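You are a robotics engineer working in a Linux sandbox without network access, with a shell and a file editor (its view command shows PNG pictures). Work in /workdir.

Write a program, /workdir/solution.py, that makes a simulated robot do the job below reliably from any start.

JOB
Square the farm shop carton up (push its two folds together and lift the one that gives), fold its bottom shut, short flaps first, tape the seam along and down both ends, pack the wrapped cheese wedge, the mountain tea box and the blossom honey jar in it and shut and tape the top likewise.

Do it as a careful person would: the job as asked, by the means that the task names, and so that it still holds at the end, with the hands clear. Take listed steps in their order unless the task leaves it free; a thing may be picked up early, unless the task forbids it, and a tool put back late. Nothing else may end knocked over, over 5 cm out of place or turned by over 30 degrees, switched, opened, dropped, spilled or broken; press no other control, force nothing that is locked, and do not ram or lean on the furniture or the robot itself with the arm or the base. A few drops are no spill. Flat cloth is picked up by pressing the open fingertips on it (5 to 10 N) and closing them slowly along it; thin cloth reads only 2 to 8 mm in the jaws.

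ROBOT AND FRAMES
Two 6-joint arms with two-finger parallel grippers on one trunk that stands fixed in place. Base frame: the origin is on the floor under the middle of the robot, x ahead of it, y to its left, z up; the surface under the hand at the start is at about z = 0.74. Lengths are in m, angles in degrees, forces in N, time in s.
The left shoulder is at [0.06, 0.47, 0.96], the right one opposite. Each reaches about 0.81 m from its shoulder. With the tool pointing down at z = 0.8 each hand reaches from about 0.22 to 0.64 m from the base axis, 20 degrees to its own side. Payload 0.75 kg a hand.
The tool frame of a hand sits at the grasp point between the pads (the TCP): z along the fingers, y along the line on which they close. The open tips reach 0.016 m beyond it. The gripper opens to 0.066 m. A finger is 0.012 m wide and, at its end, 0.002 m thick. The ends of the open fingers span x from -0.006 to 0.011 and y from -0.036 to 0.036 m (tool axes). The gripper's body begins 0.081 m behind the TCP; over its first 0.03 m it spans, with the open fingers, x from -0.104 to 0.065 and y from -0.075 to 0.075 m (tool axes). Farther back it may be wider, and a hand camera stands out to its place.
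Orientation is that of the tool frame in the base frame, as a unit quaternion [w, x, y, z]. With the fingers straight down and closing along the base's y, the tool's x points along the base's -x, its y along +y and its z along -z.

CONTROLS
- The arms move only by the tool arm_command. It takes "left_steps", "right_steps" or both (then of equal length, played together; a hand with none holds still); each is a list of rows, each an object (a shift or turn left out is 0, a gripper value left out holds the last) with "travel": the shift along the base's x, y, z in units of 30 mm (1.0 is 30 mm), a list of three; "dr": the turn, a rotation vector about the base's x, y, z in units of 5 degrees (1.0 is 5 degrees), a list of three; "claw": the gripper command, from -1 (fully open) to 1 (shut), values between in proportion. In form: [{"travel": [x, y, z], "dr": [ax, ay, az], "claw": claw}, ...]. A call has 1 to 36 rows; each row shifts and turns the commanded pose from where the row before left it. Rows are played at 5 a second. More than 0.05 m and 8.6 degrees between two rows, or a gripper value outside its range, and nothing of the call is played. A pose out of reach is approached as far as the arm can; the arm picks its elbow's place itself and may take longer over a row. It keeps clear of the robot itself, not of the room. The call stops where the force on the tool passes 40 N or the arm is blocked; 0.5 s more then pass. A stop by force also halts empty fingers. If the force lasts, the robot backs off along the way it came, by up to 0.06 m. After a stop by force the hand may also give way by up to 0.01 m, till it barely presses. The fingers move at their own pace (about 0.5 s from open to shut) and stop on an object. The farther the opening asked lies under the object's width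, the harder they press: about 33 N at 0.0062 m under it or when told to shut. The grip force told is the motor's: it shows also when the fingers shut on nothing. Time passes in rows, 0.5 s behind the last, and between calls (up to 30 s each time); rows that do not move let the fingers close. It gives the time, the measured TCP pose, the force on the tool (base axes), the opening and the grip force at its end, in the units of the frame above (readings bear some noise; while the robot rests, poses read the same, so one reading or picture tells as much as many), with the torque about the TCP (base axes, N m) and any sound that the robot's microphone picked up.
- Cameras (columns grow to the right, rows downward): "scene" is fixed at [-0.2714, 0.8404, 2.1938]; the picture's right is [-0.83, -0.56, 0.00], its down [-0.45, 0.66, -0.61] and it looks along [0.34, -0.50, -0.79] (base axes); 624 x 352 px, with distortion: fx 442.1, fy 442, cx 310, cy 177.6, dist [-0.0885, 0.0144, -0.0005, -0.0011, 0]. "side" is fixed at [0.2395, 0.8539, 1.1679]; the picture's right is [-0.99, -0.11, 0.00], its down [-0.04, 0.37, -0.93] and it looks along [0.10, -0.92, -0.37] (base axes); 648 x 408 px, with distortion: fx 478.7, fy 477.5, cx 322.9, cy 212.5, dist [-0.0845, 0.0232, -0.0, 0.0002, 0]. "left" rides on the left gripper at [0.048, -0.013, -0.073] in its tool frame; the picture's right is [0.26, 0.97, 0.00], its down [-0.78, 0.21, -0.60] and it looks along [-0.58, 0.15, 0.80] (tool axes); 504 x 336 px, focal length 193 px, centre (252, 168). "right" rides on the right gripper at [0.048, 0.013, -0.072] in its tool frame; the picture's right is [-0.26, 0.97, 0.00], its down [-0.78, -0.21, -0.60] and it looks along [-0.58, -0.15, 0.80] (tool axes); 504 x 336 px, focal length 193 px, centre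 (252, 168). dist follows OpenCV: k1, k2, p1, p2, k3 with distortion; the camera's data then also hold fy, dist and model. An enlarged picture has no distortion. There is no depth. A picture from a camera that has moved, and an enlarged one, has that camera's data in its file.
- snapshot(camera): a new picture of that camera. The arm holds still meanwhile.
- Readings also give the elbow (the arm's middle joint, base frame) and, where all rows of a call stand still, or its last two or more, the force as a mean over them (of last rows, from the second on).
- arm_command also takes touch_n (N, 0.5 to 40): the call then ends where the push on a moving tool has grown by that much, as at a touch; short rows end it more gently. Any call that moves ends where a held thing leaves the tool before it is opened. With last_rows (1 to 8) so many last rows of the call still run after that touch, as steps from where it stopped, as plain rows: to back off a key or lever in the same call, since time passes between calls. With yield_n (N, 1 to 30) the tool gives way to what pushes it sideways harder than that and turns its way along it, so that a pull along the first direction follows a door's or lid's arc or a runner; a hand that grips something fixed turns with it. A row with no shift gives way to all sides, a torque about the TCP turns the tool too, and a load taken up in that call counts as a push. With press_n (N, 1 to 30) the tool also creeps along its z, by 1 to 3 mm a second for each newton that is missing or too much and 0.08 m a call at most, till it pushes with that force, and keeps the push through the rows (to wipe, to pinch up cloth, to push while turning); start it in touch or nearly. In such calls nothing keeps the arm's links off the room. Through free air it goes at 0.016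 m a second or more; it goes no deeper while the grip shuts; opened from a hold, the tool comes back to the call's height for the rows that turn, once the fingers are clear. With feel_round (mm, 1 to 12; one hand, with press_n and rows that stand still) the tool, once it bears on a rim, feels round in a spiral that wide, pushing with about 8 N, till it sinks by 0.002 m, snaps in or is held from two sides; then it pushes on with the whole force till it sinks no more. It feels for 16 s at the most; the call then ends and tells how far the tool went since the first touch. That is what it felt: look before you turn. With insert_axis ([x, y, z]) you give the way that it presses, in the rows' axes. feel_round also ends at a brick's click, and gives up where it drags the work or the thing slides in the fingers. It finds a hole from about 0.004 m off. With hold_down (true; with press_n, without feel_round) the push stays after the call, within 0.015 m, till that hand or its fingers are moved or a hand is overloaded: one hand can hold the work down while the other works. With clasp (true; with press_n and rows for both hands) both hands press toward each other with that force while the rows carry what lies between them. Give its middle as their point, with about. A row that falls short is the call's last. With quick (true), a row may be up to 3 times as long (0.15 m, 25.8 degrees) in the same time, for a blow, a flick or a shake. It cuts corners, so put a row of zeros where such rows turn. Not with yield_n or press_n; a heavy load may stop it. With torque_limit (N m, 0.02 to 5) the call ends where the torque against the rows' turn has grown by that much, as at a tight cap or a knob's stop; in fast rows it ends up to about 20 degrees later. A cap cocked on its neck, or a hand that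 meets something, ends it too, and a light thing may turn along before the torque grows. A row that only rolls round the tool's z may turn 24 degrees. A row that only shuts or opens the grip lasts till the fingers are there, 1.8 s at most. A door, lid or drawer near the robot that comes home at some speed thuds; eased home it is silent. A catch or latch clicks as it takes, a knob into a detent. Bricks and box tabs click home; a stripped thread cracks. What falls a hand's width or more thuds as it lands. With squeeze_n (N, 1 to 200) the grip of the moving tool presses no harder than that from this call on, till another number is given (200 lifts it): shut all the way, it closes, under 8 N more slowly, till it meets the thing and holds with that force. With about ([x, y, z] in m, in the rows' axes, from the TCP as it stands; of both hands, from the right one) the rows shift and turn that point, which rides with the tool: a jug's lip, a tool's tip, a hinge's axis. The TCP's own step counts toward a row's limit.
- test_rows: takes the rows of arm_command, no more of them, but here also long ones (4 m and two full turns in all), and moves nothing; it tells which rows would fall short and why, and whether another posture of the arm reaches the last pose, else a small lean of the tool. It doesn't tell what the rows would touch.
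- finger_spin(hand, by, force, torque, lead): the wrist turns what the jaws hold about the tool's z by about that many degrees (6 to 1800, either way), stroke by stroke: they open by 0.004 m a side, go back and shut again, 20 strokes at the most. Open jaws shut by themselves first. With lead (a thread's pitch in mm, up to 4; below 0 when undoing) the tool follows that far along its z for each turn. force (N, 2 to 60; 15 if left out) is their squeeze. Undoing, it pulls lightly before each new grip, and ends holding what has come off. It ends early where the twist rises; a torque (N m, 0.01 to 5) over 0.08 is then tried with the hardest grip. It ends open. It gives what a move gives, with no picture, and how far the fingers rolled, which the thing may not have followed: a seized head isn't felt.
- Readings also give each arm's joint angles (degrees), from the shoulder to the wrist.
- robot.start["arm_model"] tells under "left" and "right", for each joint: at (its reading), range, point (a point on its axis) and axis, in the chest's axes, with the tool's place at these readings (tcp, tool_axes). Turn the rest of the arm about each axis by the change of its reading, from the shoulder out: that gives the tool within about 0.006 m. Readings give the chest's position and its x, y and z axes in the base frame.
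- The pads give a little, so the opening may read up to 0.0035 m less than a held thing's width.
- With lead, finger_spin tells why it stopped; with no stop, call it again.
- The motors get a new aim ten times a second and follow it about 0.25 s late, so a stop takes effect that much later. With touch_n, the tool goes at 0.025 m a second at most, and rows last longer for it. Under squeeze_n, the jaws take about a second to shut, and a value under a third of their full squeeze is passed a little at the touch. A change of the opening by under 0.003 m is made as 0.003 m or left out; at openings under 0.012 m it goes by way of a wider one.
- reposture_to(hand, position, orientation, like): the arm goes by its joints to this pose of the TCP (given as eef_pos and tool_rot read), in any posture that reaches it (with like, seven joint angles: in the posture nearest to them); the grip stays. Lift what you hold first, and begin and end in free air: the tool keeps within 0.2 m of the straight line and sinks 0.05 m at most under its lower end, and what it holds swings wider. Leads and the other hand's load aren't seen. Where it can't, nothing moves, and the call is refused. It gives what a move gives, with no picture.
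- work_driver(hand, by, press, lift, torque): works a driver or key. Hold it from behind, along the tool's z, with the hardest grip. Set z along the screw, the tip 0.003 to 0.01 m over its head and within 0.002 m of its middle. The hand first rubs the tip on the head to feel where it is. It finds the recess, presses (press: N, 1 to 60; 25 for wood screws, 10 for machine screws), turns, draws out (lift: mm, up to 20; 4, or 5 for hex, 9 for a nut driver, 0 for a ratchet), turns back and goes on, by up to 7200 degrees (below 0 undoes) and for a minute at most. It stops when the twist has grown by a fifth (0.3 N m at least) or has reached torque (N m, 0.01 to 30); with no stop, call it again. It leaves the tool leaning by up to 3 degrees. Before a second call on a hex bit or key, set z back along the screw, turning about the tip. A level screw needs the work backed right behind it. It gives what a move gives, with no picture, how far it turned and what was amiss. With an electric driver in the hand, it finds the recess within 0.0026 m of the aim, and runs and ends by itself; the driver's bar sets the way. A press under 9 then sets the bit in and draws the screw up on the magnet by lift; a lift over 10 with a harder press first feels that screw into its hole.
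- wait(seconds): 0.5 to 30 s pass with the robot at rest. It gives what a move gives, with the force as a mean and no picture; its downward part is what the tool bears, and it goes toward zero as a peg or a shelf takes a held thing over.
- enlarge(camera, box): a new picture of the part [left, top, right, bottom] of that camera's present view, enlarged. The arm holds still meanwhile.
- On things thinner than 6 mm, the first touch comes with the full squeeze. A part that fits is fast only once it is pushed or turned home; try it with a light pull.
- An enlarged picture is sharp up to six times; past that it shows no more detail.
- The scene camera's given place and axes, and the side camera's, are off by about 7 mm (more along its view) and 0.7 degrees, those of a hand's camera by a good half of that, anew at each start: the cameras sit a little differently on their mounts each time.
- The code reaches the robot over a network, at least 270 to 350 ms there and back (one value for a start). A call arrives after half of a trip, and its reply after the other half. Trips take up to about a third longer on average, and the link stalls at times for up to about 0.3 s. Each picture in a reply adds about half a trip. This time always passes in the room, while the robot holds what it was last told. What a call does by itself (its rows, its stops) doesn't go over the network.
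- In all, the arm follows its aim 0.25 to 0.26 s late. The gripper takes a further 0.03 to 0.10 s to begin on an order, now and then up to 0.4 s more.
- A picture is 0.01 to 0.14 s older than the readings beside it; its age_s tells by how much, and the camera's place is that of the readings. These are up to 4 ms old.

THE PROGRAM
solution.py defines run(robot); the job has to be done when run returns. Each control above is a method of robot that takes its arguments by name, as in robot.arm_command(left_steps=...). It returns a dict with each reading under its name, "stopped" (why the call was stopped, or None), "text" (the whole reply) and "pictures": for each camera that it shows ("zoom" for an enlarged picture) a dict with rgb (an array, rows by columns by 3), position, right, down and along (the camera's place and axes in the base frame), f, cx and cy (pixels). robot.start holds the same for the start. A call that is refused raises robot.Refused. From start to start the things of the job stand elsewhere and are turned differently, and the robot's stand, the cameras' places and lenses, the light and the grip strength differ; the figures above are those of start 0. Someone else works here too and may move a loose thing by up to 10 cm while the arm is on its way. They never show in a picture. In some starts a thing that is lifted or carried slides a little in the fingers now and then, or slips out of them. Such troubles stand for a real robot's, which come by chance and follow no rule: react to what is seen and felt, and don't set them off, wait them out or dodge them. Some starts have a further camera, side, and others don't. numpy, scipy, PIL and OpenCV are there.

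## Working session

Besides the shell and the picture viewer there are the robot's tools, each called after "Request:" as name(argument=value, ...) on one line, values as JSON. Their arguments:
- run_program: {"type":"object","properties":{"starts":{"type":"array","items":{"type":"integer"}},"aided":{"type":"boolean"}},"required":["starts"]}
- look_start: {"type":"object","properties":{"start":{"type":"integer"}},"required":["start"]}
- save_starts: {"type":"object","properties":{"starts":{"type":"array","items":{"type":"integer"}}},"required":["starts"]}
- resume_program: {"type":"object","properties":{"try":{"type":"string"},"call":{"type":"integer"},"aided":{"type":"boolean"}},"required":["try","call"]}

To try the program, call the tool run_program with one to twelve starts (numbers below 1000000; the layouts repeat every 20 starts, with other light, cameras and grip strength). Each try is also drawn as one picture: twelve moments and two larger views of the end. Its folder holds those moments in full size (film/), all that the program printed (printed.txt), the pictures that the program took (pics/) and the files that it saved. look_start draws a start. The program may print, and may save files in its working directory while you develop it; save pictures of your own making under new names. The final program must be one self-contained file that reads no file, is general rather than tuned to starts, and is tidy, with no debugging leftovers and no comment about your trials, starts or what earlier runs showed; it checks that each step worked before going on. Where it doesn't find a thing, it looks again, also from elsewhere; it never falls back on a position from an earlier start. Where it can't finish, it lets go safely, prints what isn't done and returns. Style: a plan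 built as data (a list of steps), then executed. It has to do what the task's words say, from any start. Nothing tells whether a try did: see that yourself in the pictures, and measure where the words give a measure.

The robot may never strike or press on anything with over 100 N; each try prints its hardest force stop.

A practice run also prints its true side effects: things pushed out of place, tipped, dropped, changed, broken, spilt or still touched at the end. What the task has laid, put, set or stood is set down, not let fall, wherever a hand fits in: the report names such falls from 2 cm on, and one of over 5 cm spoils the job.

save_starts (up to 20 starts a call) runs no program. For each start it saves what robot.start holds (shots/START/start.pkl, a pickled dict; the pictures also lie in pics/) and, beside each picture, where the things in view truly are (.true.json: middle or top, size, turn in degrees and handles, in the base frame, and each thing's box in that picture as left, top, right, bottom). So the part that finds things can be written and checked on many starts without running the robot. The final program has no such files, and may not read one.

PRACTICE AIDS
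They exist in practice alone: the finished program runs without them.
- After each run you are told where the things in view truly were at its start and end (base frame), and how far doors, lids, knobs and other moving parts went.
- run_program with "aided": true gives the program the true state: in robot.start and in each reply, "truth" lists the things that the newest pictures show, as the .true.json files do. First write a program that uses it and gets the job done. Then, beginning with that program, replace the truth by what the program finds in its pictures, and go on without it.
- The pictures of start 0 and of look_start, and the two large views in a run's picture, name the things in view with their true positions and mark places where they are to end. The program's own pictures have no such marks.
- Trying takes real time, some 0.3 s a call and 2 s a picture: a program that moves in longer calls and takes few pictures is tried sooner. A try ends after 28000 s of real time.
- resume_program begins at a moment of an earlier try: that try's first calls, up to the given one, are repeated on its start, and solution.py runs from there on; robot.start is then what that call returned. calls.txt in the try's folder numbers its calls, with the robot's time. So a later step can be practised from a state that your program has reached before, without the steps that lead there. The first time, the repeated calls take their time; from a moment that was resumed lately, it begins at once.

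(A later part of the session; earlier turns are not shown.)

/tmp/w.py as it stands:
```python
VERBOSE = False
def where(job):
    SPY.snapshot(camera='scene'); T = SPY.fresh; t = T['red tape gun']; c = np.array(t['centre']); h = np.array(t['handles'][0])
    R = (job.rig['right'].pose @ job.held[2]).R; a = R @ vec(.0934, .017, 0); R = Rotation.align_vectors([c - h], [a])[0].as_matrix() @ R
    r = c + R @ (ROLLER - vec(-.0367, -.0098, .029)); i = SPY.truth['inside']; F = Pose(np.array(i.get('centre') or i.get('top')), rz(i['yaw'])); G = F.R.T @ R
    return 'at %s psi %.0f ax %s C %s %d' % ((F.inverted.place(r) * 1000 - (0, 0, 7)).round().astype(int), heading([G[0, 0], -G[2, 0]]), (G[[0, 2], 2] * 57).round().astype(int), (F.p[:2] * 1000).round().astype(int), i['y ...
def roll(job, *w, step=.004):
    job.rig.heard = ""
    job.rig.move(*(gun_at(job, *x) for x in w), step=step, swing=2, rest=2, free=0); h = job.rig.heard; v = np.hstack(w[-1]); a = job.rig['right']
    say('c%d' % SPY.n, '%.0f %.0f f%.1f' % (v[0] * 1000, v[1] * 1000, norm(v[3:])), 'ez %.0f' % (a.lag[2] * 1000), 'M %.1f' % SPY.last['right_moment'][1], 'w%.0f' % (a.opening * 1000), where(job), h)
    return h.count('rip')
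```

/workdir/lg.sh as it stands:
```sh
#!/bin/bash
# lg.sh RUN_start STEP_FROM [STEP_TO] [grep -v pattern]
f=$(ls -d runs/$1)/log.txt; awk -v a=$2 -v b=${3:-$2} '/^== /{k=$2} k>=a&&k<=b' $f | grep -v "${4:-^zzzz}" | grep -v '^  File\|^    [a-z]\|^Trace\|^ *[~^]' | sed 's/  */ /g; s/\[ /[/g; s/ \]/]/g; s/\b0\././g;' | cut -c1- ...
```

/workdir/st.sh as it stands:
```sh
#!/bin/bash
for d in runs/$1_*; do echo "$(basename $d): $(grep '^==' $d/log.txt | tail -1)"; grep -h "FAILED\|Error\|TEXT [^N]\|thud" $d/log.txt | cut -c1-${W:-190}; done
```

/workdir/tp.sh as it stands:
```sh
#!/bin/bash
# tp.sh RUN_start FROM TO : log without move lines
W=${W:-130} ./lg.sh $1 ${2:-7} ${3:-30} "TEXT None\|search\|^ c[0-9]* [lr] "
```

```bash
cd /workdir; ./st.sh 086; cat src/z_dev.py; cat x/stray.py x/w.py
```

```text
086_start0: == 28 check the top's tape (call 614)
   c145 TEXT stopped in row 24 (left hand): the force on the tool passed its limit at 40 N (the readings are from after the stop); the commanded pose is now the measured one {'stops so far':
   FAILED c145 an arm was stopped on its way ['place_carton:2158', 'place_carton:1364', '_logged_move:2019']
   FAILED c426 the carton could not be brought back to the work place ['fold_top_short_flaps:1467', 'place_carton:2158', 'place_carton:1369']
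086_start11: == 7 have the carton at the work place (call 647)
   FAILED c318 the tape has a gap at the far end ['check_tape:1911']
.   FAILED c575 the tape would not stick ['tape_near_end:1873', 'tape_wall:1784', 'trials:1778']
   FAILED c612 the carton could not be brought back to the work place ['place_carton:2161', 'place_carton:1369']
   FAILED c640 the carton could not be brought back to the work place ['place_carton:2161', 'place_carton:1369']
   FAILED c668 the carton could not be brought back to the work place ['place_carton:2161', 'place_carton:1369']
086_start12: == 28 check the top's tape (call 535)
   FAILED c390 an arm was stopped on its way ['fold_top_long_flaps:1538', 'sweep:1523', '_logged_move:2019']
086_start4: == 21 have the carton at the work place (call 697)
   FAILED c456 an arm was stopped on its way ['fold_top_long_flaps:1538', 'sweep:1523', '_logged_move:2019']
   FAILED c625 the roller would not stay on the carton ['tape_far_end:1846', 'tape_seam:1806', 'set_roller:1761']
   FAILED c662 the carton could not be brought back to the work place ['place_carton:2161', 'place_carton:1369']
   FAILED c690 the carton could not be brought back to the work place ['place_carton:2161', 'place_carton:1369']
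   FAILED c718 the carton could not be brought back to the work place ['place_carton:2161', 'place_carton:1369']
086_start6: == 28 check the top's tape (call 550)
086_start7: == 28 check the top's tape (call 610)
   FAILED c460 an arm was stopped on its way ['fold_top_long_flaps:1538', 'sweep:1523', '_logged_move:2019']
# ======== development hook ========
import pickle, time, traceback
np.set_printoptions(precision=3, suppress=True, linewidth=200)
LOG = open('log.txt', 'w')
def say(*a, **k): print(*a, file=LOG, flush=True, **k)
class Spy:
    def __init__(s, rb, n):
        s.rb = rb; s.n = n; s.start = rb.start; s.Refused = rb.Refused; s.truth = {}; s.fresh = {}; s.last = rb.start; s.note(rb.start)
    def note(s, r):
        s.fresh = {t['name'].replace('farm shop carton ', ''): t for t in r.get('truth') or []}; s.truth.update(s.fresh)
    def __getattr__(s, k):
        def f(**kw):
            r = getattr(s.rb, k)(**kw); s.n += 1; s.last = r
            if k in ('snapshot', 'enlarge'): s.note(r)
            t = {a: b for a, b in r.items() if not a.startswith(('left_', 'right_', 'chest', 'pictures', 'text', 'truth', 'clock', 'stopped')) and 'joints allow' not in a}
            if 'heard' in r.get('text', '') and 'heard' not in t: t['heard*'] = r['text'].partition('heard')[2][:60]
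            if r.get('stopped') or (t and k not in ('snapshot', 'enlarge')): say('   c%d TEXT' % s.n, r.get('stopped'), str(t)[:260])
            return r
        return f
SPY = None; VIEWS = []; TAG = ['']; VERBOSE = globals().get('VERBOSE', True)
_move = Rig.move
def _logged_move(self, *ways, **k):
    try: return _move(self, *ways, **k)
    finally:
        if VERBOSE:
            for side in {s for w in ways for s in w}:
                a = self[side]; say(' c%d' % SPY.n, side[0], a.pose.p, 'e', (a.lag * 1000).round(1), turn_of(a.pose.R @ a.aim.R.T).round(1), 'F', np.round(SPY.last.get(side + '_wrist_force', 0)).astype(int), *(('M', np.round(SPY.last.get(side + '_moment', 0), 1)) if a.load[0] > .2 else ()), 'w', a.opening, 'q', a.joints.round().astype(int))
Rig.move = _logged_move
_look = Rig.look
def _logged_look(self, side):
    v = _look(self, side); pic = SPY.last['pictures'][side]; a = self[side]
    rec = dict(n=SPY.n, tag=TAG[0], side=side, pic={k: x for k, x in pic.items() if k != 'rgb'}, png=cv2.imencode('.png', pic['rgb'])[1].tobytes(), truth=SPY.fresh, camera=(a.camera.p, a.camera.R), errors=a.errors.copy(), joints=a.joints, opening=a.opening)
    with open('views.pkl', 'ab') as f: pickle.dump(rec, f)
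    return v
Rig.look = _logged_look
import copy
THINGS = {t.name: t for t in (CHEESE, TEA, JAR, GUN, FLAT_CARTON)}
def freeze(o):
    if isinstance(o, Thing): return ('@T', o.name)
    if isinstance(o, Pose): return ('@P', o.p.tolist(), o.R.tolist(), o.opening, np.asarray(o.push).tolist())
    if isinstance(o, np.ndarray): return ('@A', o.tolist())
    if isinstance(o, np.generic): return o.item()
    if isinstance(o, (Job, Rig, Arm, Held)): return ('@O', type(o).__name__, freeze({k: v for k, v in o.__dict__.items() if k != 'robot'}))
    if isinstance(o, dict): return {freeze(k): freeze(v) for k, v in o.items()}
    if isinstance(o, (list, tuple)): return type(o)(freeze(v) for v in o)
    return o
def thaw(o):
    if isinstance(o, tuple) and o and isinstance(o[0], str) and o[0][:1] == '@':
        if o[0] == '@T': return THINGS[o[1]]
        if o[0] == '@P': return Pose(np.array(o[1]), np.array(o[2]), o[3], np.array(o[4]))
        if o[0] == '@A': return np.array(o[1])
        x = object.__new__(globals()[o[1]]); x.__dict__.update(thaw(o[2])); return x
    if isinstance(o, dict): return {thaw(k): thaw(v) for k, v in o.items()}
    if isinstance(o, (list, tuple)): return type(o)(thaw(v) for v in o)
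    return o
def true_carton(T, raw=False):
    if not any(k.endswith('wall') and 'now' in t for k, t in T.items()): return None
    th = [180 - t['now'] if k == 'back wall' else t['now'] for k, t in T.items() if k.endswith('wall') and 'now' in t][0]
    e = vec(-cos(th), sin(th), 0); m = vec(sin(th), cos(th), 0)
    W = {'front': -.075 * e - .0015 * Y, 'back': .075 * e + .0015 * Y, 'left': .11 * X + .0015 * m, 'right': -.11 * X - .0015 * m}; P = []; Q = []
    for k, t in T.items():
        w = k.split()
        if w[0] not in W: continue
        if w[1] == 'wall': P.append(W[w[0]]); Q.append(t['centre'])
        else: P.append(W[w[0]] + Z * (.051 if w[0] in ('front', 'back') else .047) * (1 if w[1] == 'top' else -1)); Q.append(t['pivot'])
    if len(P) < 3: return None
    P = np.array(P); Q = np.array(Q); R = Rotation.align_vectors(Q - Q.mean(0), P - P.mean(0))[0].as_matrix(); c = Q.mean(0) - R @ P.mean(0)
    if raw: return c, R
    return '%s hd %.1f Zz %.2f th %.0f ' % (c, wrap(heading(R[:, 0]), 180), R[2, 2], th) + ' '.join('%s=%.0f' % (''.join(w[0] for w in n.split()), t['now']) for n, t in sorted(T.items()) if n.endswith('flap') and abs(t['now']) > 1.5)
def _wrap(name, after):
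    f = globals()[name]
    def g(*a, **k):
        r = f(*a, **k); after(r, *a, **k); return r
    globals()[name] = g
def _watched(r, *a, **k):
    T = {}
    for v in r: T.update(v.truth)
    say('   TRUE c%d' % SPY.n, true_carton(T))
def _searched(r, views, thing, *a):
    t = [v for k, v in views[0].truth.items() if k.endswith(thing.name)]
    say('   search c%d' % SPY.n, thing.name, r, 'true', t and (t[0]['centre'], t[0]['yaw'], t[0].get('tilt')))
def _held(r, job):
    h = job.held; g = h.pose; a = job.rig[h.side]; fit = max(FITS[-2 if h.thing is GUN else -3:], key=lambda f: f.matched.sum()); t = [v for k, v in SPY.fresh.items() if k.endswith(h.thing.name)]; G = a.pose @ g
    mid = vec(-.0367, -.0098, .029) if h.thing is GUN else Z * h.thing.room[2] / 2
    say('   HELD c%d' % SPY.n, h.thing.name, (fit.values * (1, 1000, 1000, 1000)[-len(fit.values):]).round(), 'sup %.2f' % fit.support, 'err mm', t and ((G.place(mid) - t[0]['centre']) * 1000).round())
FITS = []
_wrap('watch', _watched); _wrap('search', _searched); _wrap('measure_held', _held); _wrap('measure_gun', _held)
_wrap('is_packed', lambda r, job, t: say('   packed', t.name, r, job.colour_inside[t]))
_wrap('bare_spots', lambda r, job, side, spots, n: say('   bare', n, r))
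_wrap('fit_outline', lambda r, *a, **k: FITS.append(r))
_wrap('fit_carton', lambda r, *a: say('   carton', r, 'support', [round(float(f.support), 2) for f in FITS if f.values is r]))
_wrap('calibrate', lambda r, rig, *a: say('   cal', r.values[:3], 'support %.2f' % r.support, (r.matched / (r.in_sight + 10)).round(1), '\n    ', rig['left'].errors[:6].round(1), rig['right'].errors[:6].round(1)))
_wrap('roll', lambda r, job, *w, **k: say('   roll', [np.round(np.hstack(x), 3).tolist() for x in w[-1:]], job.rig.heard))
_look2 = Rig.look
def _look3(self, side):
    v = _look2(self, side); v.truth = SPY.fresh; return v
Rig.look = _look3
class Stop(BaseException): pass
_run = run; _Job = Job; _print = print
def run(robot):
    global SPY
    first, last = 0, globals().get('LAST', 99); hist = {}
    if 'RESUME' in globals():
        first, n, state = RESUME; SPY = Spy(robot, n); job = thaw(state); job.rig.robot = SPY; job.__dict__.setdefault('sounds', []); job.__dict__.setdefault('stuck', False)
    else: SPY = Spy(robot, 0); job = Job(SPY)
    skip = [first]
    def logged(k, step, action):
        def f(job):
            if k < skip[0]: return
            skip[0] = 0
            if k not in hist: hist[k] = (SPY.n, freeze(job)); pickle.dump(hist, open('state.pkl', 'wb'))
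            if k > last: raise Stop
            say('== %d %s (call %d)' % (k, step.name, SPY.n)); TAG[0] = k
            try: action(job)
            except Failed as e:
                say('   FAILED c%d' % SPY.n, e, [f.name + ':%d' % f.lineno for f in traceback.extract_tb(e.__traceback__)][1:4])
                if globals().get('HALT'): raise Stop
                raise
        return f
    for k, step in enumerate(PLAN): step.action = logged(k, step, step.action)
    try:
        _Job.__init__ = lambda self, r: self.__dict__.update(job.__dict__)
        _run(SPY)
    except Stop: pass
    except Exception as e: say(traceback.format_exc()); print('CRASH', repr(e))
    print('calls', SPY.n)
CAMS = {}
def zoom(point, half, tag, cam='scene'):
    if cam not in CAMS: CAMS[cam] = SPY.snapshot(camera=cam)['pictures'][cam]
    p = CAMS[cam]; d = np.asarray(point) - p['position']; z = d @ p['along']; u = p['cx'] + p['f'] * (d @ p['right']) / z; v = p['cy'] + p['f'] * (d @ p['down']) / z; r = p['f'] * half / z
    h, w = p['rgb'].shape[:2]
    im = SPY.enlarge(camera=cam, box=[int(max(u - r * 1.3, 0)), int(max(v - r, 0)), int(min(u + r * 1.3, w)), int(min(v + r, h))])['pictures']['zoom']['rgb']
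    cv2.imwrite('z%03d_%s.png' % (SPY.n, tag), im[:, :, ::-1])
_pc = place_carton; STRAYS = {0: (.03, -.07, -20), 3: (-.02, .05, 15), 6: (.05, -.04, -15)}; NPC = [0]
def place_carton(job):
    global WORK_PLACE, WORK_YAW
    k = NPC[0]; NPC[0] += 1
    if k in STRAYS and norm(SPY.start['left_eef_pos'][:2] - vec(.3602, .2106)) < .004:
        old = WORK_PLACE, WORK_YAW; WORK_PLACE = WORK_PLACE + vec(*STRAYS[k][:2], 0); WORK_YAW += STRAYS[k][2]; say('   STRAY', k)
        try: _pc(job)
        finally: WORK_PLACE, WORK_YAW = old
        say('   BACK')
    _pc(job)
for _s in PLAN:
    if _s.action is _pc: _s.action = place_carton
def where(job):
    SPY.snapshot(camera='scene'); T = SPY.fresh; t = T['red tape gun']; c = np.array(t['centre']); h = np.array(t['handles'][0])
    R0 = (job.rig['right'].pose @ job.held.pose).R; a = R0 @ vec(.0934, .017, 0); R = Rotation.align_vectors([c - h], [a])[0].as_matrix() @ R0
    u = (c - h) / norm(c - h); R = min((turn(u * k) @ R for k in range(-25, 26)), key=lambda Q: abs(np.degrees(np.arccos(Q[2, 2])) - t['tilt']) + .1 * norm(turn_of(Q @ R.T)))
    r = c + R @ (ROLLER - vec(-.0367, -.0098, .029)); k = true_carton(T, True)
    if k is None: return '?'
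    F = Pose(k[0], rz(wrap(heading(k[1][:, 0]), 180))); G = F.R.T @ R; I = lambda v: ' '.join('%.0f' % x for x in v)
    return '@%s p%.0f ax %s in %s C %s' % (I(F.inverted.place(r) * 1000 - (0, 0, 52.5)), heading([G[0, 0], -G[2, 0]]), I(G[[0, 2], 2] * 57), I(turn_of(R0.T @ R)), I([*((F.p - job.carton.p) @ F.R * 1000)[:2], wrap(heading(F.R[:, 0]) - heading(job.carton.R[:, 0]))]))
NROLL = [0]
def roll(job, *w, step=.004):
    global VERBOSE
    job.rig.heard = ""; VERBOSE = False
    job.rig.move(*(gun_at(job, *x) for x in w), step=step, swing=step * 500, rest=2, free=0); VERBOSE = True; h = re.findall('rip|snap', job.rig.heard); v = np.hstack(w[-1]); a = job.rig['right']
    job.sounds += h; job.stuck |= 'rip' in h and len(w[-1]) > 3
    NROLL[0] = 0 if h or len(w) > 1 else NROLL[0] + 1
    if len(v) > 3 or h:
        short = NROLL[0] % 3 and not (globals().get('WHERE', 1) == 2 and v[0] < -.115)
        if short: say('.', end='')
        else: say('c%d' % SPY.n, '%.0f %.0f %.0f f%.0f' % ((v[0] + job.nudge[0]) * 1000, job.nudge[1] * 1000, (v[1] + job.nudge[2]) * 1000, norm(v[3:])), 'e', *(gun_lag(job) * 1000).round().astype(int), 'M%.1f' % SPY.last['right_moment'][1], where(job) if globals().get('WHERE', 1) else '', ''.join(x[0].upper() for x in h))
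    return h
```

```bash
cd /workdir; cat src/d1_find.py
```

```text
# ---------------------------------------------------------------------------------------------
# Steps: finding the things
# ---------------------------------------------------------------------------------------------

@dataclass
class Held:
    """A thing in a hand."""
    side: str
    thing: Thing
    pose: Pose                  # in the tool frame
    taken_from: np.ndarray      # its place on the table


class Job:
    """What the steps share: the arms, and what has been seen of the things."""

    def __init__(self, robot):
        self.rig = Rig(robot)
        self.places = {}            # of the things that lie on the table
        self.held = None
        self.lying = None           # the lying carton's place, and the angle between its walls
        self.carton = None          # the standing carton's middle, with x along its seam and z up
        self.flaps = (0, 0, 0, 0)   # the angles of its upper flaps
        self.colour_inside = {}     # by thing: how much of its colour the carton showed without it
        self.gun_home = None        # the place where the tape gun is to be put back
        self.gun_left = None        # where it was seen once back; if it moves on, someone else did that
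        self.gun_grip = None        # the grip in which it was taken
        self.taped_to = None        # how far along the seam the tape has been laid
        self.sounds = []            # what the tape has been heard to do
        self.stuck = False          # whether it has been heard under the pressed roller
        self.nudge = None           # what feeling and listening have added to the roller's aim


LOOKOUTS = {
    FLAT_CARTON: [(0.36, -0.22), (0.42, -0.1), (0.38, -0.4)],
    GUN: [(0.38, -0.52), (0.33, -0.68), (0.52, -0.55), (0.35, -0.35)],
    **dict.fromkeys(GOODS, [(0.4, 0.17), (0.42, 0), (0.33, 0.3), (0.54, 0.2), (0.3, 0.06), (0.55, 0)])}
ALOFT = 1.01                    # a hand above this height is clear of all that is on the table
SQUARING_PLACE = vec(0.378, -0.08, 0)
WORK_PLACE, WORK_YAW = vec(0.36, -0.015, 0), -18


def look_at(rig, side, spot, distance=0.44, floor=ALOFT):
    """A hand's view of a spot on the table."""
    poses = viewpoints(rig[side], vec(spot[0], spot[1], TABLE), (distance, distance + 0.06), floor)
    if not poses:
        raise Failed(f"the {side} hand has no view of the table there")
    rig.travel({side: nearest(side, poses)}, above=floor)
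    return rig.look(side)


def find(job, *things):
    """Looks from one lookout after another till it has seen where the things are."""
    missing = list(things)
    side = "left" if things[0] in GOODS else "right"
    for spot in LOOKOUTS[things[0]]:
        view = look_at(job.rig, side, spot)
        for thing in list(missing):
            place = search([view], thing)
            if place is not None and side == "right":
                place = search([look_at(job.rig, side, place, 0.34, 0.93), view], thing)
            if place is not None:
                job.places[thing] = place
                missing.remove(thing)
        if not missing:
            return
    raise Failed("not found: the " + " and the ".join(thing.name for thing in missing))


def calibrate_arms(job):
    """Views the flat carton in many postures; how it seems to shift tells each arm's errors."""
    rig = job.rig
    rig.travel(PARK, above=ALOFT)
    for spot in LOOKOUTS[FLAT_CARTON]:
        guesses = likely_places([look_at(rig, "right", spot)], FLAT_CARTON)
        if not guesses:
            continue
        views, target = [], vec(max(guesses[0][0], 0.35), guesses[0][1], TABLE)
        for side in ("right", "left"):
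            for pose in most_varied(rig[side], viewpoints(rig[side], target, (0.3, 0.38, 0.46, 0.54), 0.9), 9):
                rig.travel({side: pose})
                views.append(rig.look(side))
            rig.travel({side: PARK[side]})
        fit = calibrate(rig, views, max(guesses, key=lambda g: covered(views, FLAT_CARTON.shape(g)).sum()))
        if fit.support > 0.7:
            job.places[FLAT_CARTON], job.lying = fit.values[:3], np.r_[fit.values[:3], FLAT]
            return
    raise Failed("the flat carton was not seen well enough")


def watch(rig, sides=SIDES):
    """Lifts the hands to where their cameras overlook the carton, and returns their views."""
    rig.travel({side: looking_at(rig[side], vec(0.37, -0.03, 0.86), 0.42, -70 * SIDES[side], 33, -60 * SIDES[side])
                for side in sides}, above=ALOFT)
    return [rig.look(side) for side in sides]


def fit_carton(views, shape, guesses, spread):
    """The carton's values from the best of some guesses, or from near them if it has been moved."""
    def best_fit(starts):
        return max((fit_outline(views, shape, start, spread, (20, 10, 5, 3)) for start in starts),
                   key=lambda fit: fit.support)

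    fit = best_fit(guesses)
    if fit.support < 0.7:
        shifts = block(np.arange(-3, 4) * 0.035, np.arange(-3, 4) * 0.035, (-40, -20, 0, 20, 40))
        fit = best_fit([fit.values] + [max((np.r_[guess[:3] + shift, guess[3:]] for shift in shifts),
                                           key=lambda start: covered(views, shape(start)).sum())
                                       for guess in guesses])
    if fit.support < 0.5:
        raise Failed("the carton does not look as it should")
    return fit.values


def measure_lying(job):
    """Renews the lying carton's values. It may have been slid to its place, and opened out."""
    def opened(lying, corner):
        return np.r_[table_frame(lying).place(Y * WIDTH * (cos(lying[3]) - cos(corner)) / 2)[:2], lying[2], corner]

    guesses = [opened(lying, corner) for lying in (job.lying, np.r_[SQUARING_PLACE, FLAT]) for corner in (FLAT, 60, 90)]
    job.lying = fit_carton(watch(job.rig), lying_carton, guesses, (0.03, 0.03, 10, 15))


def measure_carton(job, *flaps, sides=SIDES):
    """Renews the standing carton's pose and its upper flaps' angles, from guesses at those; returns
    the views that they were taken from."""
    height = job.carton.p[2]

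    def shape(values):
        frame = Pose(vec(values[0], values[1], height), rz(values[2]))
        return carton_parts(frame, values[3], values[4:], 90 * (height < BOTTOM_UP))

    guesses = [np.r_[job.carton.p[:2], heading(job.carton.R[:, 0]), 90, angles] for angles in flaps or [job.flaps]]
    views = watch(job.rig, sides)
    x, y, yaw, corner, *job.flaps = fit_carton(views, shape, guesses, (0.03, 0.03, 10, 3, 10, 10, 10, 10))
    job.carton = Pose(vec(x, y, height), rz(yaw))
    if abs(corner - 90) > 12:
        raise Failed("the carton does not stand square")
    return views


def look_again(job):
    """Renews what is known of the carton after a step that may have been left half done."""
    if job.carton:
        right, _, left, _ = job.flaps
        measure_carton(job, *((a, short, b, short) for a, b in ((right, left), (55, left), (55, 55), (90, 90))
                              for short in (0, 85)))
    elif job.lying is not None:
        measure_lying(job)
```

```bash
cd /workdir; for s in 4 7 12; do grep -B7 -m1 "FAILED" runs/086_start$s/log.txt | sed 's/  */ /g; s/\[ /[/g; s/\b0\././g' | cut -c1-260; echo; done; sed -n 1530,1540p solution.py
```

```text
 c450 r [.339 -.035 .897] e [2.8 1.7 5.6] [.7 -.7 .2] F [-1 -4 6] w .0 q [54 18 107 26 20 -36]
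 c451 l [.378 .07 .95 ] e [-1.4 1.5 -7.7] [1. .8 -.1] F [2 -3 -5] w .0655 q [-44 28 74 -19 73 -103]
 c453 l [.382 .157 .951] e [.1 .1 .3] [-. .2 -.3] F [1 0 3] w .0395 q [-30 17 95 -38 68 162]
 c454 r [.37 -.038 .868] e [-10.1 11.2 7.8] [.9 -.3 1.1] F [-8 -4 8] w .0 q [50 24 106 48 17 -62]
 c455 l [.369 .125 .903] e [.2 -.2 1. ] [-.1 .2 -.1] F [1 -1 4] w .0395 q [-34 22 98 -41 60 164]
 c456 TEXT None {'left hand out of reach, approached as far as the arm can': 'row 20 (row 20: joint 6 at its end (1 is at the shoulder); short by .006 m and 2.0 degrees)'}
 c456 l [.337 .056 .924] e [. . .] [. . .] F [-6 10 2] w .04 q [-44 23 92 -38 57 175]
 FAILED c456 an arm was stopped on its way ['fold_top_long_flaps:1538', 'sweep:1523', '_logged_move:2019']

 c454 r [.339 -.033 .897] e [1.9 2. 5. ] [.7 -.3 .2] F [-3 -7 6] w .0 q [55 18 107 24 18 -32]
 c455 l [.382 .071 .952] e [-1.7 2.4 -6.1] [.9 .7 . ] F [4 -4 -4] w .0656 q [-43 28 72 -19 77 -106]
 c457 l [.386 .158 .951] e [-1.9 1. -.7] [.5 .7 -.3] F [1 -1 3] w .0397 q [-29 18 93 -37 74 158]
 c458 r [.37 -.036 .866] e [-11.2 12.1 5.4] [.9 .1 1.3] F [-9 -5 6] w .0 q [51 24 106 48 16 -60]
 c459 l [.373 .126 .901] e [-.6 .2 -1.6] [.4 .3 -.4] F [3 -1 4] w .0397 q [-33 23 96 -40 65 160]
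 c460 TEXT None {'left hand out of reach, approached as far as the arm can': 'row 22 (row 22: joint 6 at its end (1 is at the shoulder); short by .006 m and 2.0 degrees)'}
 c460 l [.336 .051 .916] e [. . .] [. . .] F [-6 11 1] w .0398 q [-44 24 91 -38 60 175]
 FAILED c460 an arm was stopped on its way ['fold_top_long_flaps:1538', 'sweep:1523', '_logged_move:2019']

 c384 r [.342 -.03 .898] e [2.6 1.5 6. ] [.6 -.5 .1] F [-3 -6 6] w .0 q [55 19 106 22 21 -35]
 c385 l [.383 .073 .954] e [.4 -.3 -3.7] [.3 .3 -.1] F [10 -9 0] w .0659 q [-44 28 73 -18 75 -108]
 c387 l [.386 .161 .953] e [.9 -.2 .4] [-.4 .5 . ] F [1 -1 4] w .04 q [-29 17 95 -37 70 157]
 c388 r [.372 -.032 .868] e [-11.1 11.5 7.5] [1. -.5 1.4] F [-9 -3 8] w .0 q [51 25 105 45 18 -62]
 c389 l [.371 .129 .903] e [-1.1 -.8 . ] [.2 .4 .2] F [2 -1 4] w .04 q [-34 22 98 -39 62 158]
 c390 TEXT None {'left hand out of reach, approached as far as the arm can': 'row 25 (row 25: joint 6 at its end (1 is at the shoulder); short by .006 m and 1.0 degrees)'}
 c390 l [.332 .045 .908] e [. . .] [. . .] F [3 0 7] w .0396 q [-46 24 92 -38 55 175]
 FAILED c390 an arm was stopped on its way ['fold_top_long_flaps:1538', 'sweep:1523', '_logged_move:2019']

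    rig.travel({"left": holder(0.09, 12), "right": closing(job, "right", start["right"]).back(0.06)}, above=0.93)
    rig.move({"left": holder(0.03, 8), "right": closing(job, "right", start["right"])}, step=0.015, rest=2)
    rig.move({"left": holder(-0.033, 8)}, step=0.006, rest=1, free=0)
    sweep("right", start["right"], 56)
    rig.move({"left": holder(0.02, 10)}, {"left": holder(0.1, 20) + job.carton.R @ Y * 0.03}, step=0.012, free=0)
    rig.travel({"left": closing(job, "left", start["left"], 0.04).back(0.06)}, above=0.93)
    sweep("right", 56, 90)
    rig.move({"left": closing(job, "left", start["left"], 0.04)}, step=0.015, rest=2)
    sweep("left", start["left"], 90, 0.04)
    take_over_flaps(job)
```

```bash
cd /workdir; awk '/FAILED c575/{p=1} p' runs/086_start11/log.txt | sed 's/  */ /g; s/\[ /[/g; s/\b0\././g' | grep -v "TEXT None" | cut -c1-170 | sed -n 1,60p
```

```text
. FAILED c575 the tape would not stick ['tape_near_end:1873', 'tape_wall:1784', 'trials:1778']
 c577 l [.407 .007 1.031] e [2.1 -.4 -5.7] [.5 .4 .1] F [0 0 -5] w .0267 q [-47 26 65 -22 62 132]
 c577 r [-.009 .004 1.008] e [4.1 2.8 -7.5] [-.6 .9 . ] F [0 2 -10] M [.2 .3 .1] w .0198 q [119 13 112 -87 62 39]
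 c578 l [.303 .42 1.063] e [2.7 -.2 2.8] [-.7 -.1 .2] F [7 -2 3] w .0657 q [-12 -21 111 1 90 -2]
 c580 r [.375 -.446 1.099] e [4.8 4.4 -1.4] [.5 .6 .5] F [2 0 -8] M [.4 -. . ] w .0196 q [3 -8 91 3 97 -85]
 c582 r [.374 -.448 1.103] e [4.2 2.2 3.1] [-1. -.8 .3] F [0 -1 -6] M [-.2 .1 . ] w .0196 q [4 -8 91 2 96 167]
 c583 r [.595 -.618 .901] e [1.8 2.1 -12.4] [-.4 .8 .4] F [19 -6 -4] M [-.1 .4 . ] w .0196 q [-16 47 47 2 87 147]
 c584 r [.532 -.641 .804] e [4.8 1.6 1.2] [-.8 -.8 -.3] F [1 -1 3] M [-.1 -.1 -.1] w .0194 q [-20 40 80 2 59 144]
 c585 r [.525 -.643 .759] e [2.8 1.2 -1.5] [-.6 -.6 -.5] F [2 -1 3] w .0191 q [-21 44 82 2 53 143]
 c587 r [.525 -.642 .878] e [2.8 2.8 -5.9] [-.4 -. .3] F [1 0 -6] w .0659 q [-21 33 77 2 70 142]
 c588 l [.299 .421 1.061] e [-1.4 1.4 .8] [-.5 .4 .4] F [4 -1 3] w .0657 q [-12 -22 111 1 90 -2]
 c588 r [.304 -.417 1.063] e [3.6 2.7 3.4] [.7 -1.1 .3] F [8 2 3] w .0659 q [11 -22 111 3 89 3]
 c589 l [.332 .128 1.155] e [1.4 -1.2 -.7] [.3 .1 -.1] F [-8 8 -9] w .0657 q [-48 8 62 -7 94 10]
 c589 r [.332 -.189 1.155] e [1.9 .8 -1.1] [-.3 .5 .1] F [-6 -5 -6] w .0659 q [40 -1 74 14 94 -17]
 TRUE c591 [.326 -.008 .866] hd -5.4 Zz -1.00 th 92 bbf=90 fbf=90 lbf=96 rbf=92
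 carton [.326 -.01 -5.228 87.965 87.529 83.033 81.431 82.372] support [.86]
== 7 have the carton at the work place (call 591)
 c592 l [.341 .157 .929] e [.2 .6 -.8] [.3 -.3 -.2] F [1 0 3] w .0657 q [-29 8 120 -64 50 111]
 c592 r [.316 -.177 .93 ] e [.4 .4 1.5] [.4 .2 .1] F [1 0 5] w .0659 q [22 12 121 70 66 -85]
 c593 l [.334 .091 .87 ] e [-.8 -.3 .4] [-.1 -.1 -.3] F [-5 5 3] w .0657 q [-39 21 116 -76 41 119]
 c593 r [.321 -.113 .868] e [-.2 -.7 -.2] [-.1 -.1 -.2] F [-5 -4 4] w .0659 q [31 25 115 79 58 -90]
 c594 l [.391 .085 .868] e [-.9 1. -1. ] [.3 .2 -.6] F [5 -4 -2] w .0657 q [-33 33 95 -60 58 112]
 c594 r [.331 -.116 .867] e [-1.3 -.3 -1.5] [. -.1 .4] F [7 4 -6] w .0659 q [32 22 122 90 49 -93]
 c595 l [.412 .145 .926] e [.4 .5 -3.7] [.1 .7 -. ] F [-1 0 -6] w .0657 q [-25 25 95 -54 67 109]
 c595 r [.311 -.176 .928] e [-1.4 -.3 -.4] [-.2 -. .1] F [7 4 -4] w .0659 q [24 6 130 79 55 -84]
 c596 l [.331 .128 1.156] e [.6 -1. .3] [.1 -.2 -.1] F [0 0 -6] w .0657 q [-48 8 63 -7 94 10]
 c596 r [.332 -.189 1.156] e [2.4 .4 -.2] [-.2 .1 .2] F [-5 -5 -7] w .0659 q [40 -1 74 13 93 -17]
 TRUE c598 [.332 -.006 .866] hd -17.7 Zz -1.00 th 92 bbf=90 fbf=90 lbf=96 rbf=92
 carton [.331 -.008 -17.431 87.705 88.736 82.396 82.994 81.581] support [.75]
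 c599 l [.381 .153 .931] e [-.7 1.5 1.2] [.1 -. .2] F [2 -1 4] w .0657 q [-26 19 104 -56 64 111]
 c599 r [.285 -.17 .929] e [-.7 -1. .8] [.2 -.1 -.2] F [2 0 4] w .0659 q [28 2 134 82 53 -85]
 c600 l [.36 .089 .871] e [-2.1 -.1 1.3] [-. -.2 -.3] F [-8 7 2] w .0657 q [-35 28 103 -63 54 116]
 c600 r [.304 -.106 .868] e [-.7 .9 . ] [.1 -.3 .3] F [-5 -4 3] w .0659 q [36 20 125 94 47 -95]
 c601 l [.393 .085 .869] e [.4 .6 -. ] [-.2 . -.2] F [5 -4 -2] w .0657 q [-33 32 95 -60 57 113]
 c601 r [.33 -.116 .867] e [-1.9 -.4 -1.7] [-. .2 .4] F [7 4 -6] w .0659 q [32 22 122 90 49 -93]
 c602 l [.411 .144 .927] e [-.2 .1 -2.7] [.1 .5 -.1] F [-1 -1 -6] w .0657 q [-25 25 95 -54 67 109]
 c602 r [.312 -.175 .928] e [-1. .1 -.4] [-. .2 -.1] F [8 5 -4] w .0659 q [24 6 130 80 55 -84]
 c603 l [.332 .127 1.156] e [1.3 -2.2 -.3] [-.2 -.3 -.1] F [1 -1 -5] w .0657 q [-48 8 63 -7 94 10]
 c603 r [.333 -.189 1.156] e [3.1 .5 .4] [-.1 -.1 -.1] F [-5 -4 -6] w .0659 q [40 -1 74 13 93 -17]
 TRUE c605 [.332 -.005 .866] hd -18.1 Zz -1.00 th 92 bbf=90 fbf=90 lbf=96 rbf=92
 carton [.332 -.007 -17.733 87.766 90.85 82.582 81.947 81.249] support [.76]
 c606 l [.383 .153 .931] e [-. 1. 1.5] [.2 -.1 .2] F [2 0 3] w .0657 q [-26 19 104 -55 64 111]
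 c606 r [.283 -.168 .927] e [-2. -.8 -.8] [.2 .5 -.1] F [2 1 4] w .0659 q [28 3 134 83 53 -85]
 c607 l [.362 .09 .872] e [-1.4 -.2 2. ] [-.2 -.3 -.1] F [-6 5 4] w .0657 q [-34 28 103 -63 54 116]
 c607 r [.305 -.106 .869] e [-.2 -.2 .4] [.2 -.5 .1] F [-5 -4 3] w .0659 q [36 19 125 95 47 -96]
 c608 l [.392 .085 .87 ] e [-.7 .6 .4] [-. .2 -.1] F [5 -4 -1] w .0657 q [-33 32 95 -60 57 113]
 c608 r [.332 -.115 .867] e [-.4 .2 -1.4] [-.1 .5 . ] F [7 4 -6] w .0659 q [32 22 121 90 49 -92]
 c609 l [.412 .145 .927] e [-.1 1. -3. ] [.1 .5 .1] F [0 0 -6] w .0657 q [-25 25 96 -54 67 109]
 c609 r [.313 -.175 .929] e [.3 .3 .5] [-.2 .1 . ] F [6 5 -4] w .0659 q [24 6 130 79 55 -84]
 c610 l [.332 .128 1.156] e [1. -1.3 -.2] [-.2 -.1 .2] F [0 0 -6] w .0657 q [-48 8 63 -7 94 10]
 c610 r [.332 -.19 1.156] e [2.1 -.3 .2] [-.1 .1 .1] F [-8 -6 -7] w .0659 q [39 -1 74 13 93 -17]
 TRUE c612 [.332 -.005 .866] hd -17.9 Zz -1.00 th 92 bbf=90 fbf=90 lbf=96 rbf=92
 carton [.332 -.007 -17.873 87.806 91.176 82.438 84.521 80.87 ] support [.75]
 FAILED c612 the carton could not be brought back to the work place ['place_carton:2161', 'place_carton:1369']
 c615 l [.305 .163 1.266] e [1.5 -1.6 1.9] [-.4 -.1 -.2] F [-7 7 -11] w .0657 q [-47 18 22 -10 124 6]
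 c615 r [.329 -.197 1.265] e [.9 1. .3] [. -. -.2] F [-8 -6 -12] w .0659 q [39 14 29 16 123 -11]
 c616 l [.299 .42 1.063] e [-.7 -.2 3. ] [-.6 -.5 .1] F [6 -1 4] w .0657 q [-12 -22 111 1 90 -3]
 c616 r [.3 -.42 1.061] e [-.2 .1 1.2] [.3 -.9 -.2] F [7 2 4] w .0659 q [11 -22 112 3 89 3]
 c617 l [.33 .129 1.156] e [-.6 -.7 -.1] [.1 .1 -.3] F [-8 8 -8] w .0657 q [-48 8 63 -7 94 11]
 c617 r [.33 -.189 1.155] e [.3 .4 -.4] [-. .6 -.2] F [-5 -5 -6] w .0659 q [40 -1 74 14 93 -16]
```

```bash
cd /workdir; f=runs/086_start0/log.txt; awk '/STRAY|BACK/{p=1} /^== (8|20|22) |search/{p=0} p' $f | sed 's/  */ /g; s/\[ /[/g; s/\b0\././g' | grep  "STRAY\|BACK\|TRUE\|FAILED\|TEXT st\|carton \[" | cut -c1-150; grep -B8 -A3 "c145 TEXT" $f | sed 's/  */ /g; s/\[ /[/g; s/\b0\././g' | cut -c1-150
```

```text
 STRAY 0
 c145 TEXT stopped in row 24 (left hand): the force on the tool passed its limit at 40 N (the readings are from after the stop); the commanded pose is
 FAILED c145 an arm was stopped on its way ['place_carton:2158', 'place_carton:1364', '_logged_move:2019']
 TRUE c152 [.348 -.053 .866] hd -38.1 Zz -1.00 th 87 lbf=96 rbf=92
 carton [.343 -.052 -37.526 92.608 .967 83.118 .472 84.919] support [.81]
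 TRUE c159 [.39 -.028 .866] hd -19.3 Zz -1.00 th 87 lbf=95 rbf=92
 carton [.385 -.026 -18.875 92.229 -.356 83.957 1.651 85.282] support [.84]
 STRAY 3
 TRUE c338 [.347 .037 .792] hd -2.3 Zz 1.00 th 92 bbf=90 btf=-33 fbf=90 ftf=-24 lbf=92 rbf=90
 carton [.342 .038 -2.445 91.81 -23.847 1.13 -33.526 .153] support [.93]
 BACK
 TRUE c345 [.36 -.015 .792] hd -16.5 Zz 1.00 th 92 bbf=90 btf=-33 fbf=90 ftf=-24 lbf=92 rbf=90
 carton [.355 -.013 -16.627 91.348 -23.651 .33 -33.649 1.251] support [.91]
 STRAY 6
 TRUE c412 [.355 -.026 .792] hd -26.7 Zz 1.00 th 92 bbf=90 btf=-33 fbf=90 ftf=-24 lbf=90 rbf=90
 carton [.349 -.025 -26.643 91.568 -24.116 .206 -33.577 1.426] support [.89]
 TRUE c419 [.355 -.022 .792] hd -29.4 Zz 1.00 th 92 bbf=90 btf=-33 fbf=90 ftf=-24 lbf=90 rbf=90
 carton [.349 -.02 -29.529 91.455 -23.557 .349 -33.545 1.173] support [.86]
 TRUE c426 [.355 -.019 .792] hd -30.9 Zz 1.00 th 92 bbf=90 btf=-33 fbf=90 ftf=-24 lbf=90 rbf=90
 carton [.349 -.018 -30.809 91.527 -23.994 .494 -33.243 .897] support [.88]
 FAILED c426 the carton could not be brought back to the work place ['fold_top_short_flaps:1467', 'place_carton:2158', 'place_carton:1369']
 TRUE c433 [.355 -.019 .792] hd -30.9 Zz 1.00 th 92 bbf=90 btf=-33 fbf=90 ftf=-24 lbf=90 rbf=90
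 carton [.349 -.018 -30.888 91.472 -23.68 .487 -33.344 1.105] support [.84]
 TRUE c142 [.363 -.021 .866] hd -19.2 Zz -1.00 th 87 lbf=96 rbf=92
 carton [.359 -.019 -18.976 92.262 -.285 95.09 1.536 95.175] support [.86]
== 7 have the carton at the work place (call 142)
 STRAY 0
 c143 l [.413 .142 .928] e [.3 2.9 -1.5] [-.1 .5 .4] F [1 0 4] w .066 q [-24 25 94 -57 66 109]
 c143 r [.306 -.18 .928] e [-2. -1.6 -.4] [.4 .1 -.1] F [0 0 3] w .0655 q [25 5 132 78 54 -87]
 c144 l [.391 .076 .869] e [-1.1 -1.3 -.4] [.1 .3 -.3] F [-6 5 3] w .066 q [-33 33 93 -62 56 112]
 c144 r [.328 -.116 .869] e [-1.6 .9 1.1] [.2 -. .3] F [-6 -4 2] w .0655 q [33 21 123 89 48 -95]
 c145 TEXT stopped in row 24 (left hand): the force on the tool passed its limit at 40 N (the readings are from after the stop); the commanded pose is
 c145 l [.452 -.008 .89 ] e [. . .] [. . .] F [1 -1 -3] w .066 q [-36 67 23 -51 88 92]
 c145 r [.33 -.17 .869] e [. . .] [. . .] F [-2 -2 2] w .0655 q [31 12 139 112 41 -108]
 FAILED c145 an arm was stopped on its way ['place_carton:2158', 'place_carton:1364', '_logged_move:2019']
```

```bash
cd /workdir; W=140 ./tp.sh 086_start11 10 14 | sed -n 1,75p
```

```text
== 10 tape the bottom's far end (call 171)
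 HELD c175 tape gun [-3. -2. 10.] sup .62 err mm [4. 5. -7.]
c178 125 0 -45 f9 e 1 -1 -3 M-1.3 @125 2 -41 p79 ax 1 7 in -3 -1 6 C -10 -10 -1 R
c182 125 0 -24 f9 e 1 -1 -4 M-1.1 @123 3 -20 p80 ax 3 7 in -4 -1 6 C -10 -10 -1 R
c186 125 0 -3 f9 e -6 3 3 M-.7 @111 4 9 p81 ax 4 7 in -6 -2 6 C -10 -10 -1 R
c188 115 0 24 f0 e 3 4 -12 M0.2 @141 10 21 p70 ax 0 4 in -5 -2 5 C -10 -10 -1 S
c191 81 0 12 f10 e 0 0 -6 M-.4 @100 -3 15 p67 ax -1 -16 in -3 -0 4 C -10 -10 -1 R
c194 67 0 12 f10 e 4 -2 -7 M-.4 @93 -6 14 p66 ax 2 -15 in -5 -0 4 C -10 -10 -1 R
c198 46 0 12 f10 e 5 -2 -7 M-.3 @73 -7 14 p66 ax 2 -15 in -5 -0 4 C -10 -10 -1 R
c202 25 0 12 f10 e 5 -2 -6 M-.5 @53 -8 14 p66 ax 1 -15 in -4 -1 4 C -10 -10 -1 R
c205 11 0 12 f10 e 5 -2 -7 M-.4 @38 -9 14 p66 ax 1 -15 in -4 -0 4 C -10 -10 -1 R
== 11 tape the bottom's seam and near end (call 206)
c210 29 0 12 f10 e 2 2 -3 M-1.0 @34 1 14 p44 ax -3 -16 in -2 -0 2 C -10 -7 -1 
c214 8 0 12 f10 e 5 0 -5 M-.8 @19 -5 14 p42 ax -3 -15 in -2 -1 3 C -10 -7 -1 R
c218 -13 0 12 f10 e 4 0 -7 M-.8 @1 -4 15 p39 ax -3 -15 in -2 -0 4 C -10 -7 -1 R
c222 -34 0 12 f10 e 4 0 -7 M-.8 @-22 -5 15 p38 ax -3 -15 in -2 -0 4 C -10 -7 -1 R
c225 -48 0 12 f10 e 3 0 -7 M-.7 @-38 -5 13 p37 ax -3 -15 in -2 -0 4 C -10 -7 -1 R
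c229 -69 0 12 f10 e 4 0 -7 M-.8 @-57 -5 14 p35 ax -4 -15 in -2 -0 5 C -10 -7 -1 R
c235 -69 0 12 f10 e 0 1 -5 M-1.0 @-64 2 15 p37 ax -3 -16 in -2 -0 4 C -10 -11 -1 
c239 -81 0 12 f10 e 3 1 -6 M-.8 @-73 -3 13 p36 ax -4 -15 in -2 -1 4 C -10 -11 -1 R
..c243 -93 0 12 f10 e 3 0 -7 M-.7 @-81 -4 15 p33 ax -3 -15 in -3 -1 6 C -10 -11 -1 
c246 -101 0 12 f10 e 3 0 -8 M-.7 @-90 -4 13 p33 ax -3 -14 in -3 -1 5 C -10 -11 -1 R
..c250 -113 0 12 f10 e 2 0 -7 M-.7 @-103 -5 14 p33 ax -3 -14 in -4 -1 5 C -10 -10 -1 
. c254 l [.431 -.019 .939] e [-2.6 -2.1 7.3] [-.9 -.1 -.] F [-2 2 20] w .0279 q [-46 37 64 -28 54 144]
c256 -129 0 -16 f7 e -2 -4 1 M0.8 @-127 -15 -7 p17 ax 13 4 in 4 -3 -5 C -8 -10 1 
..c260 -129 0 -37 f7 e -4 -5 0 M0.9 @-127 -16 -26 p16 ax 13 5 in 4 -4 -5 C -8 -10 1 
..c266 -129 -12 -16 f8 e 2 -3 -1 M1.0 @-126 -24 -9 p16 ax 9 3 in 5 -4 -5 C -6 -11 2 
..c270 -129 -12 -37 f8 e 0 -4 0 M0.8 @-126 -25 -25 p15 ax 9 4 in 5 -4 -6 C -6 -11 2 
c276 -129 12 -16 f8 e 0 -3 -2 M1.0 @-127 -4 -12 p18 ax 10 2 in 6 -5 -6 C -6 -11 2 R
c280 -129 12 -37 f8 e -1 -4 -1 M0.9 @-128 -4 -26 p16 ax 11 3 in 6 -5 -6 C -6 -11 3 R
c284 -129 12 -58 f8 e -3 -4 -1 M0.9 @-128 -4 -47 p16 ax 11 3 in 6 -5 -6 C -6 -11 3 R
c288 -129 12 -48 f4 e -2 0 -7 M0.6 @-130 0 -46 p52 ax 10 10 in 6 -6 -5 C -6 -11 3 S
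== 12 put the tape gun back (call 292)
== 13 check the tape gun's place (call 301)
== 14 check the bottom's tape (call 305)
 TRUE c308 [.345 -.017 .866] hd -15.4 Zz -1.00 th 92 bbf=90 fbf=90 lbf=96 rbf=92
 carton [.344 -.019 -15.275 87.588 89.768 86.418 87.557 88.63] support [.75]
 bare [. . 1.] 0
 bare [-1. -. -.] 0
 bare [1. . .] 1
 FAILED c318 the tape has a gap at the far end ['check_tape:1911']
 TRUE c325 [.345 -.017 .866] hd -15.4 Zz -1.00 th 92 bbf=90 fbf=90 lbf=96 rbf=92
 carton [.344 -.02 -15.043 87.611 90.672 82.099 86.119 81.93] support [.76]
== 10 tape the bottom's far end (call 347)
 HELD c351 tape gun [2. -. -3.] sup .35 err mm [-8. -8. -2.]
c354 125 0 -45 f9 e 2 -2 -3 M-1.2 @125 9 -50 p81 ax 4 4 in -9 2 5 C -11 -3 1 R
c357 125 0 -31 f9 e 2 -3 -5 M-1.0 @125 8 -38 p81 ax 3 4 in -9 3 5 C -11 -3 1 R
c361 125 0 -10 f9 e 2 -1 -5 M-.8 @125 9 -16 p82 ax 5 4 in -10 3 5 C -12 -3 2 R
c363 115 0 24 f0 e 4 5 -12 M0.3 @147 22 12 p70 ax 3 1 in -9 3 4 C -12 -3 2 S
c366 81 0 12 f10 e 13 -3 -20 M-.6 @124 1 -0 p65 ax 5 -13 in -10 3 4 C -12 -3 2 R
c370 76 0 12 f10 e 1 1 -6 M-.6 @101 16 15 p66 ax 4 -15 in -9 4 3 C -11 -3 2 R
c374 55 0 12 f10 e 4 -1 -6 M-.4 @85 12 14 p66 ax 5 -13 in -10 4 4 C -11 -3 2 R
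c378 34 0 12 f10 e 5 -1 -7 M-.3 @71 12 14 p65 ax 4 -13 in -9 3 4 C -11 -3 2 R
c381 20 0 12 f10 e 6 -1 -7 M-.3 @55 12 13 p65 ax 4 -13 in -9 3 3 C -11 -3 2 R
..== 11 tape the bottom's seam and near end (call 384)
c388 38 0 12 f10 e 2 1 -6 M-.9 @54 12 13 p44 ax 2 -14 in -9 3 2 C -12 -1 2 
c392 17 0 12 f10 e 5 1 -8 M-.5 @39 9 14 p41 ax 2 -13 in -9 3 3 C -12 -1 2 R
c396 -4 0 12 f10 e 4 1 -8 M-.6 @17 10 13 p40 ax 1 -13 in -9 3 3 C -12 -1 2 R
c399 -18 0 12 f10 e 3 0 -7 M-.7 @1 12 13 p39 ax 1 -13 in -9 3 3 C -12 -1 2 R
c403 -39 0 12 f10 e 4 0 -8 M-.6 @-18 11 14 p37 ax 1 -13 in -9 3 4 C -12 -1 2 R
c407 -60 0 12 f10 e 3 0 -9 M-.5 @-39 9 13 p36 ax 0 -12 in -9 2 4 C -12 -1 2 R
. c410 l [.436 .108 1.003] e [.8 .6 1.] [. -.3 .2] F [-8 5 -1] w .03 q [-35 17 84 -29 58 150]
c414 -60 0 12 f10 e 2 -1 -6 M-.9 @-42 11 13 p36 ax -2 -13 in -6 1 4 C -12 -5 2 
..c418 -72 0 12 f10 e 5 -1 -8 M-.7 @-50 12 14 p35 ax -2 -14 in -5 2 4 C -12 -5 2 
c420 -76 0 12 f10 e 5 0 -7 M-.8 @-54 11 14 p34 ax -3 -14 in -5 1 4 C -12 -5 2 R
..c424 -88 0 12 f10 e 5 0 -7 M-.7 @-67 12 14 p34 ax -3 -14 in -5 1 4 C -12 -5 2 
c427 -96 0 12 f10 e 4 0 -8 M-.6 @-74 13 14 p33 ax -2 -14 in -5 2 4 C -12 -5 2 R
..c431 -108 0 12 f10 e 5 -1 -8 M-.7 @-86 13 14 p33 ax -2 -13 in -6 2 4 C -12 -5 2 
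c433 -112 0 12 f10 e 6 -1 -8 M-.7 @-90 15 13 p33 ax -2 -14 in -5 2 4 C -12 -5 2 R
c438 -129 0 -16 f7 e 21 0 -3 M0.4 @-88 10 14 p9 ax 18 14 in -5 3 2 C -11 -4 2 
c442 -129 0 -21 f7 e 20 1 -1 M0.2 @-89 11 14 p8 ax 18 15 in -6 3 2 C -11 -3 1 
c446 -129 0 -26 f7 e 20 1 1 M0.0 @-88 12 14 p7 ax 17 13 in -3 2 2 C -10 -3 2 
c450 -129 0 -31 f7 e -4 -5 0 M1.1 @-131 12 -35 p20 ax 19 7 in -0 3 -6 C -9 -3 2 R
..c454 -129 0 -52 f7 e -6 -6 -1 M1.0 @-130 12 -51 p19 ax 20 8 in -0 3 -6 C -9 -3 2 
..c460 -129 0 -31 f8 e -3 -5 -1 M1.2 @-130 11 -36 p20 ax 18 7 in -1 3 -6 C -8 -3 3 
```

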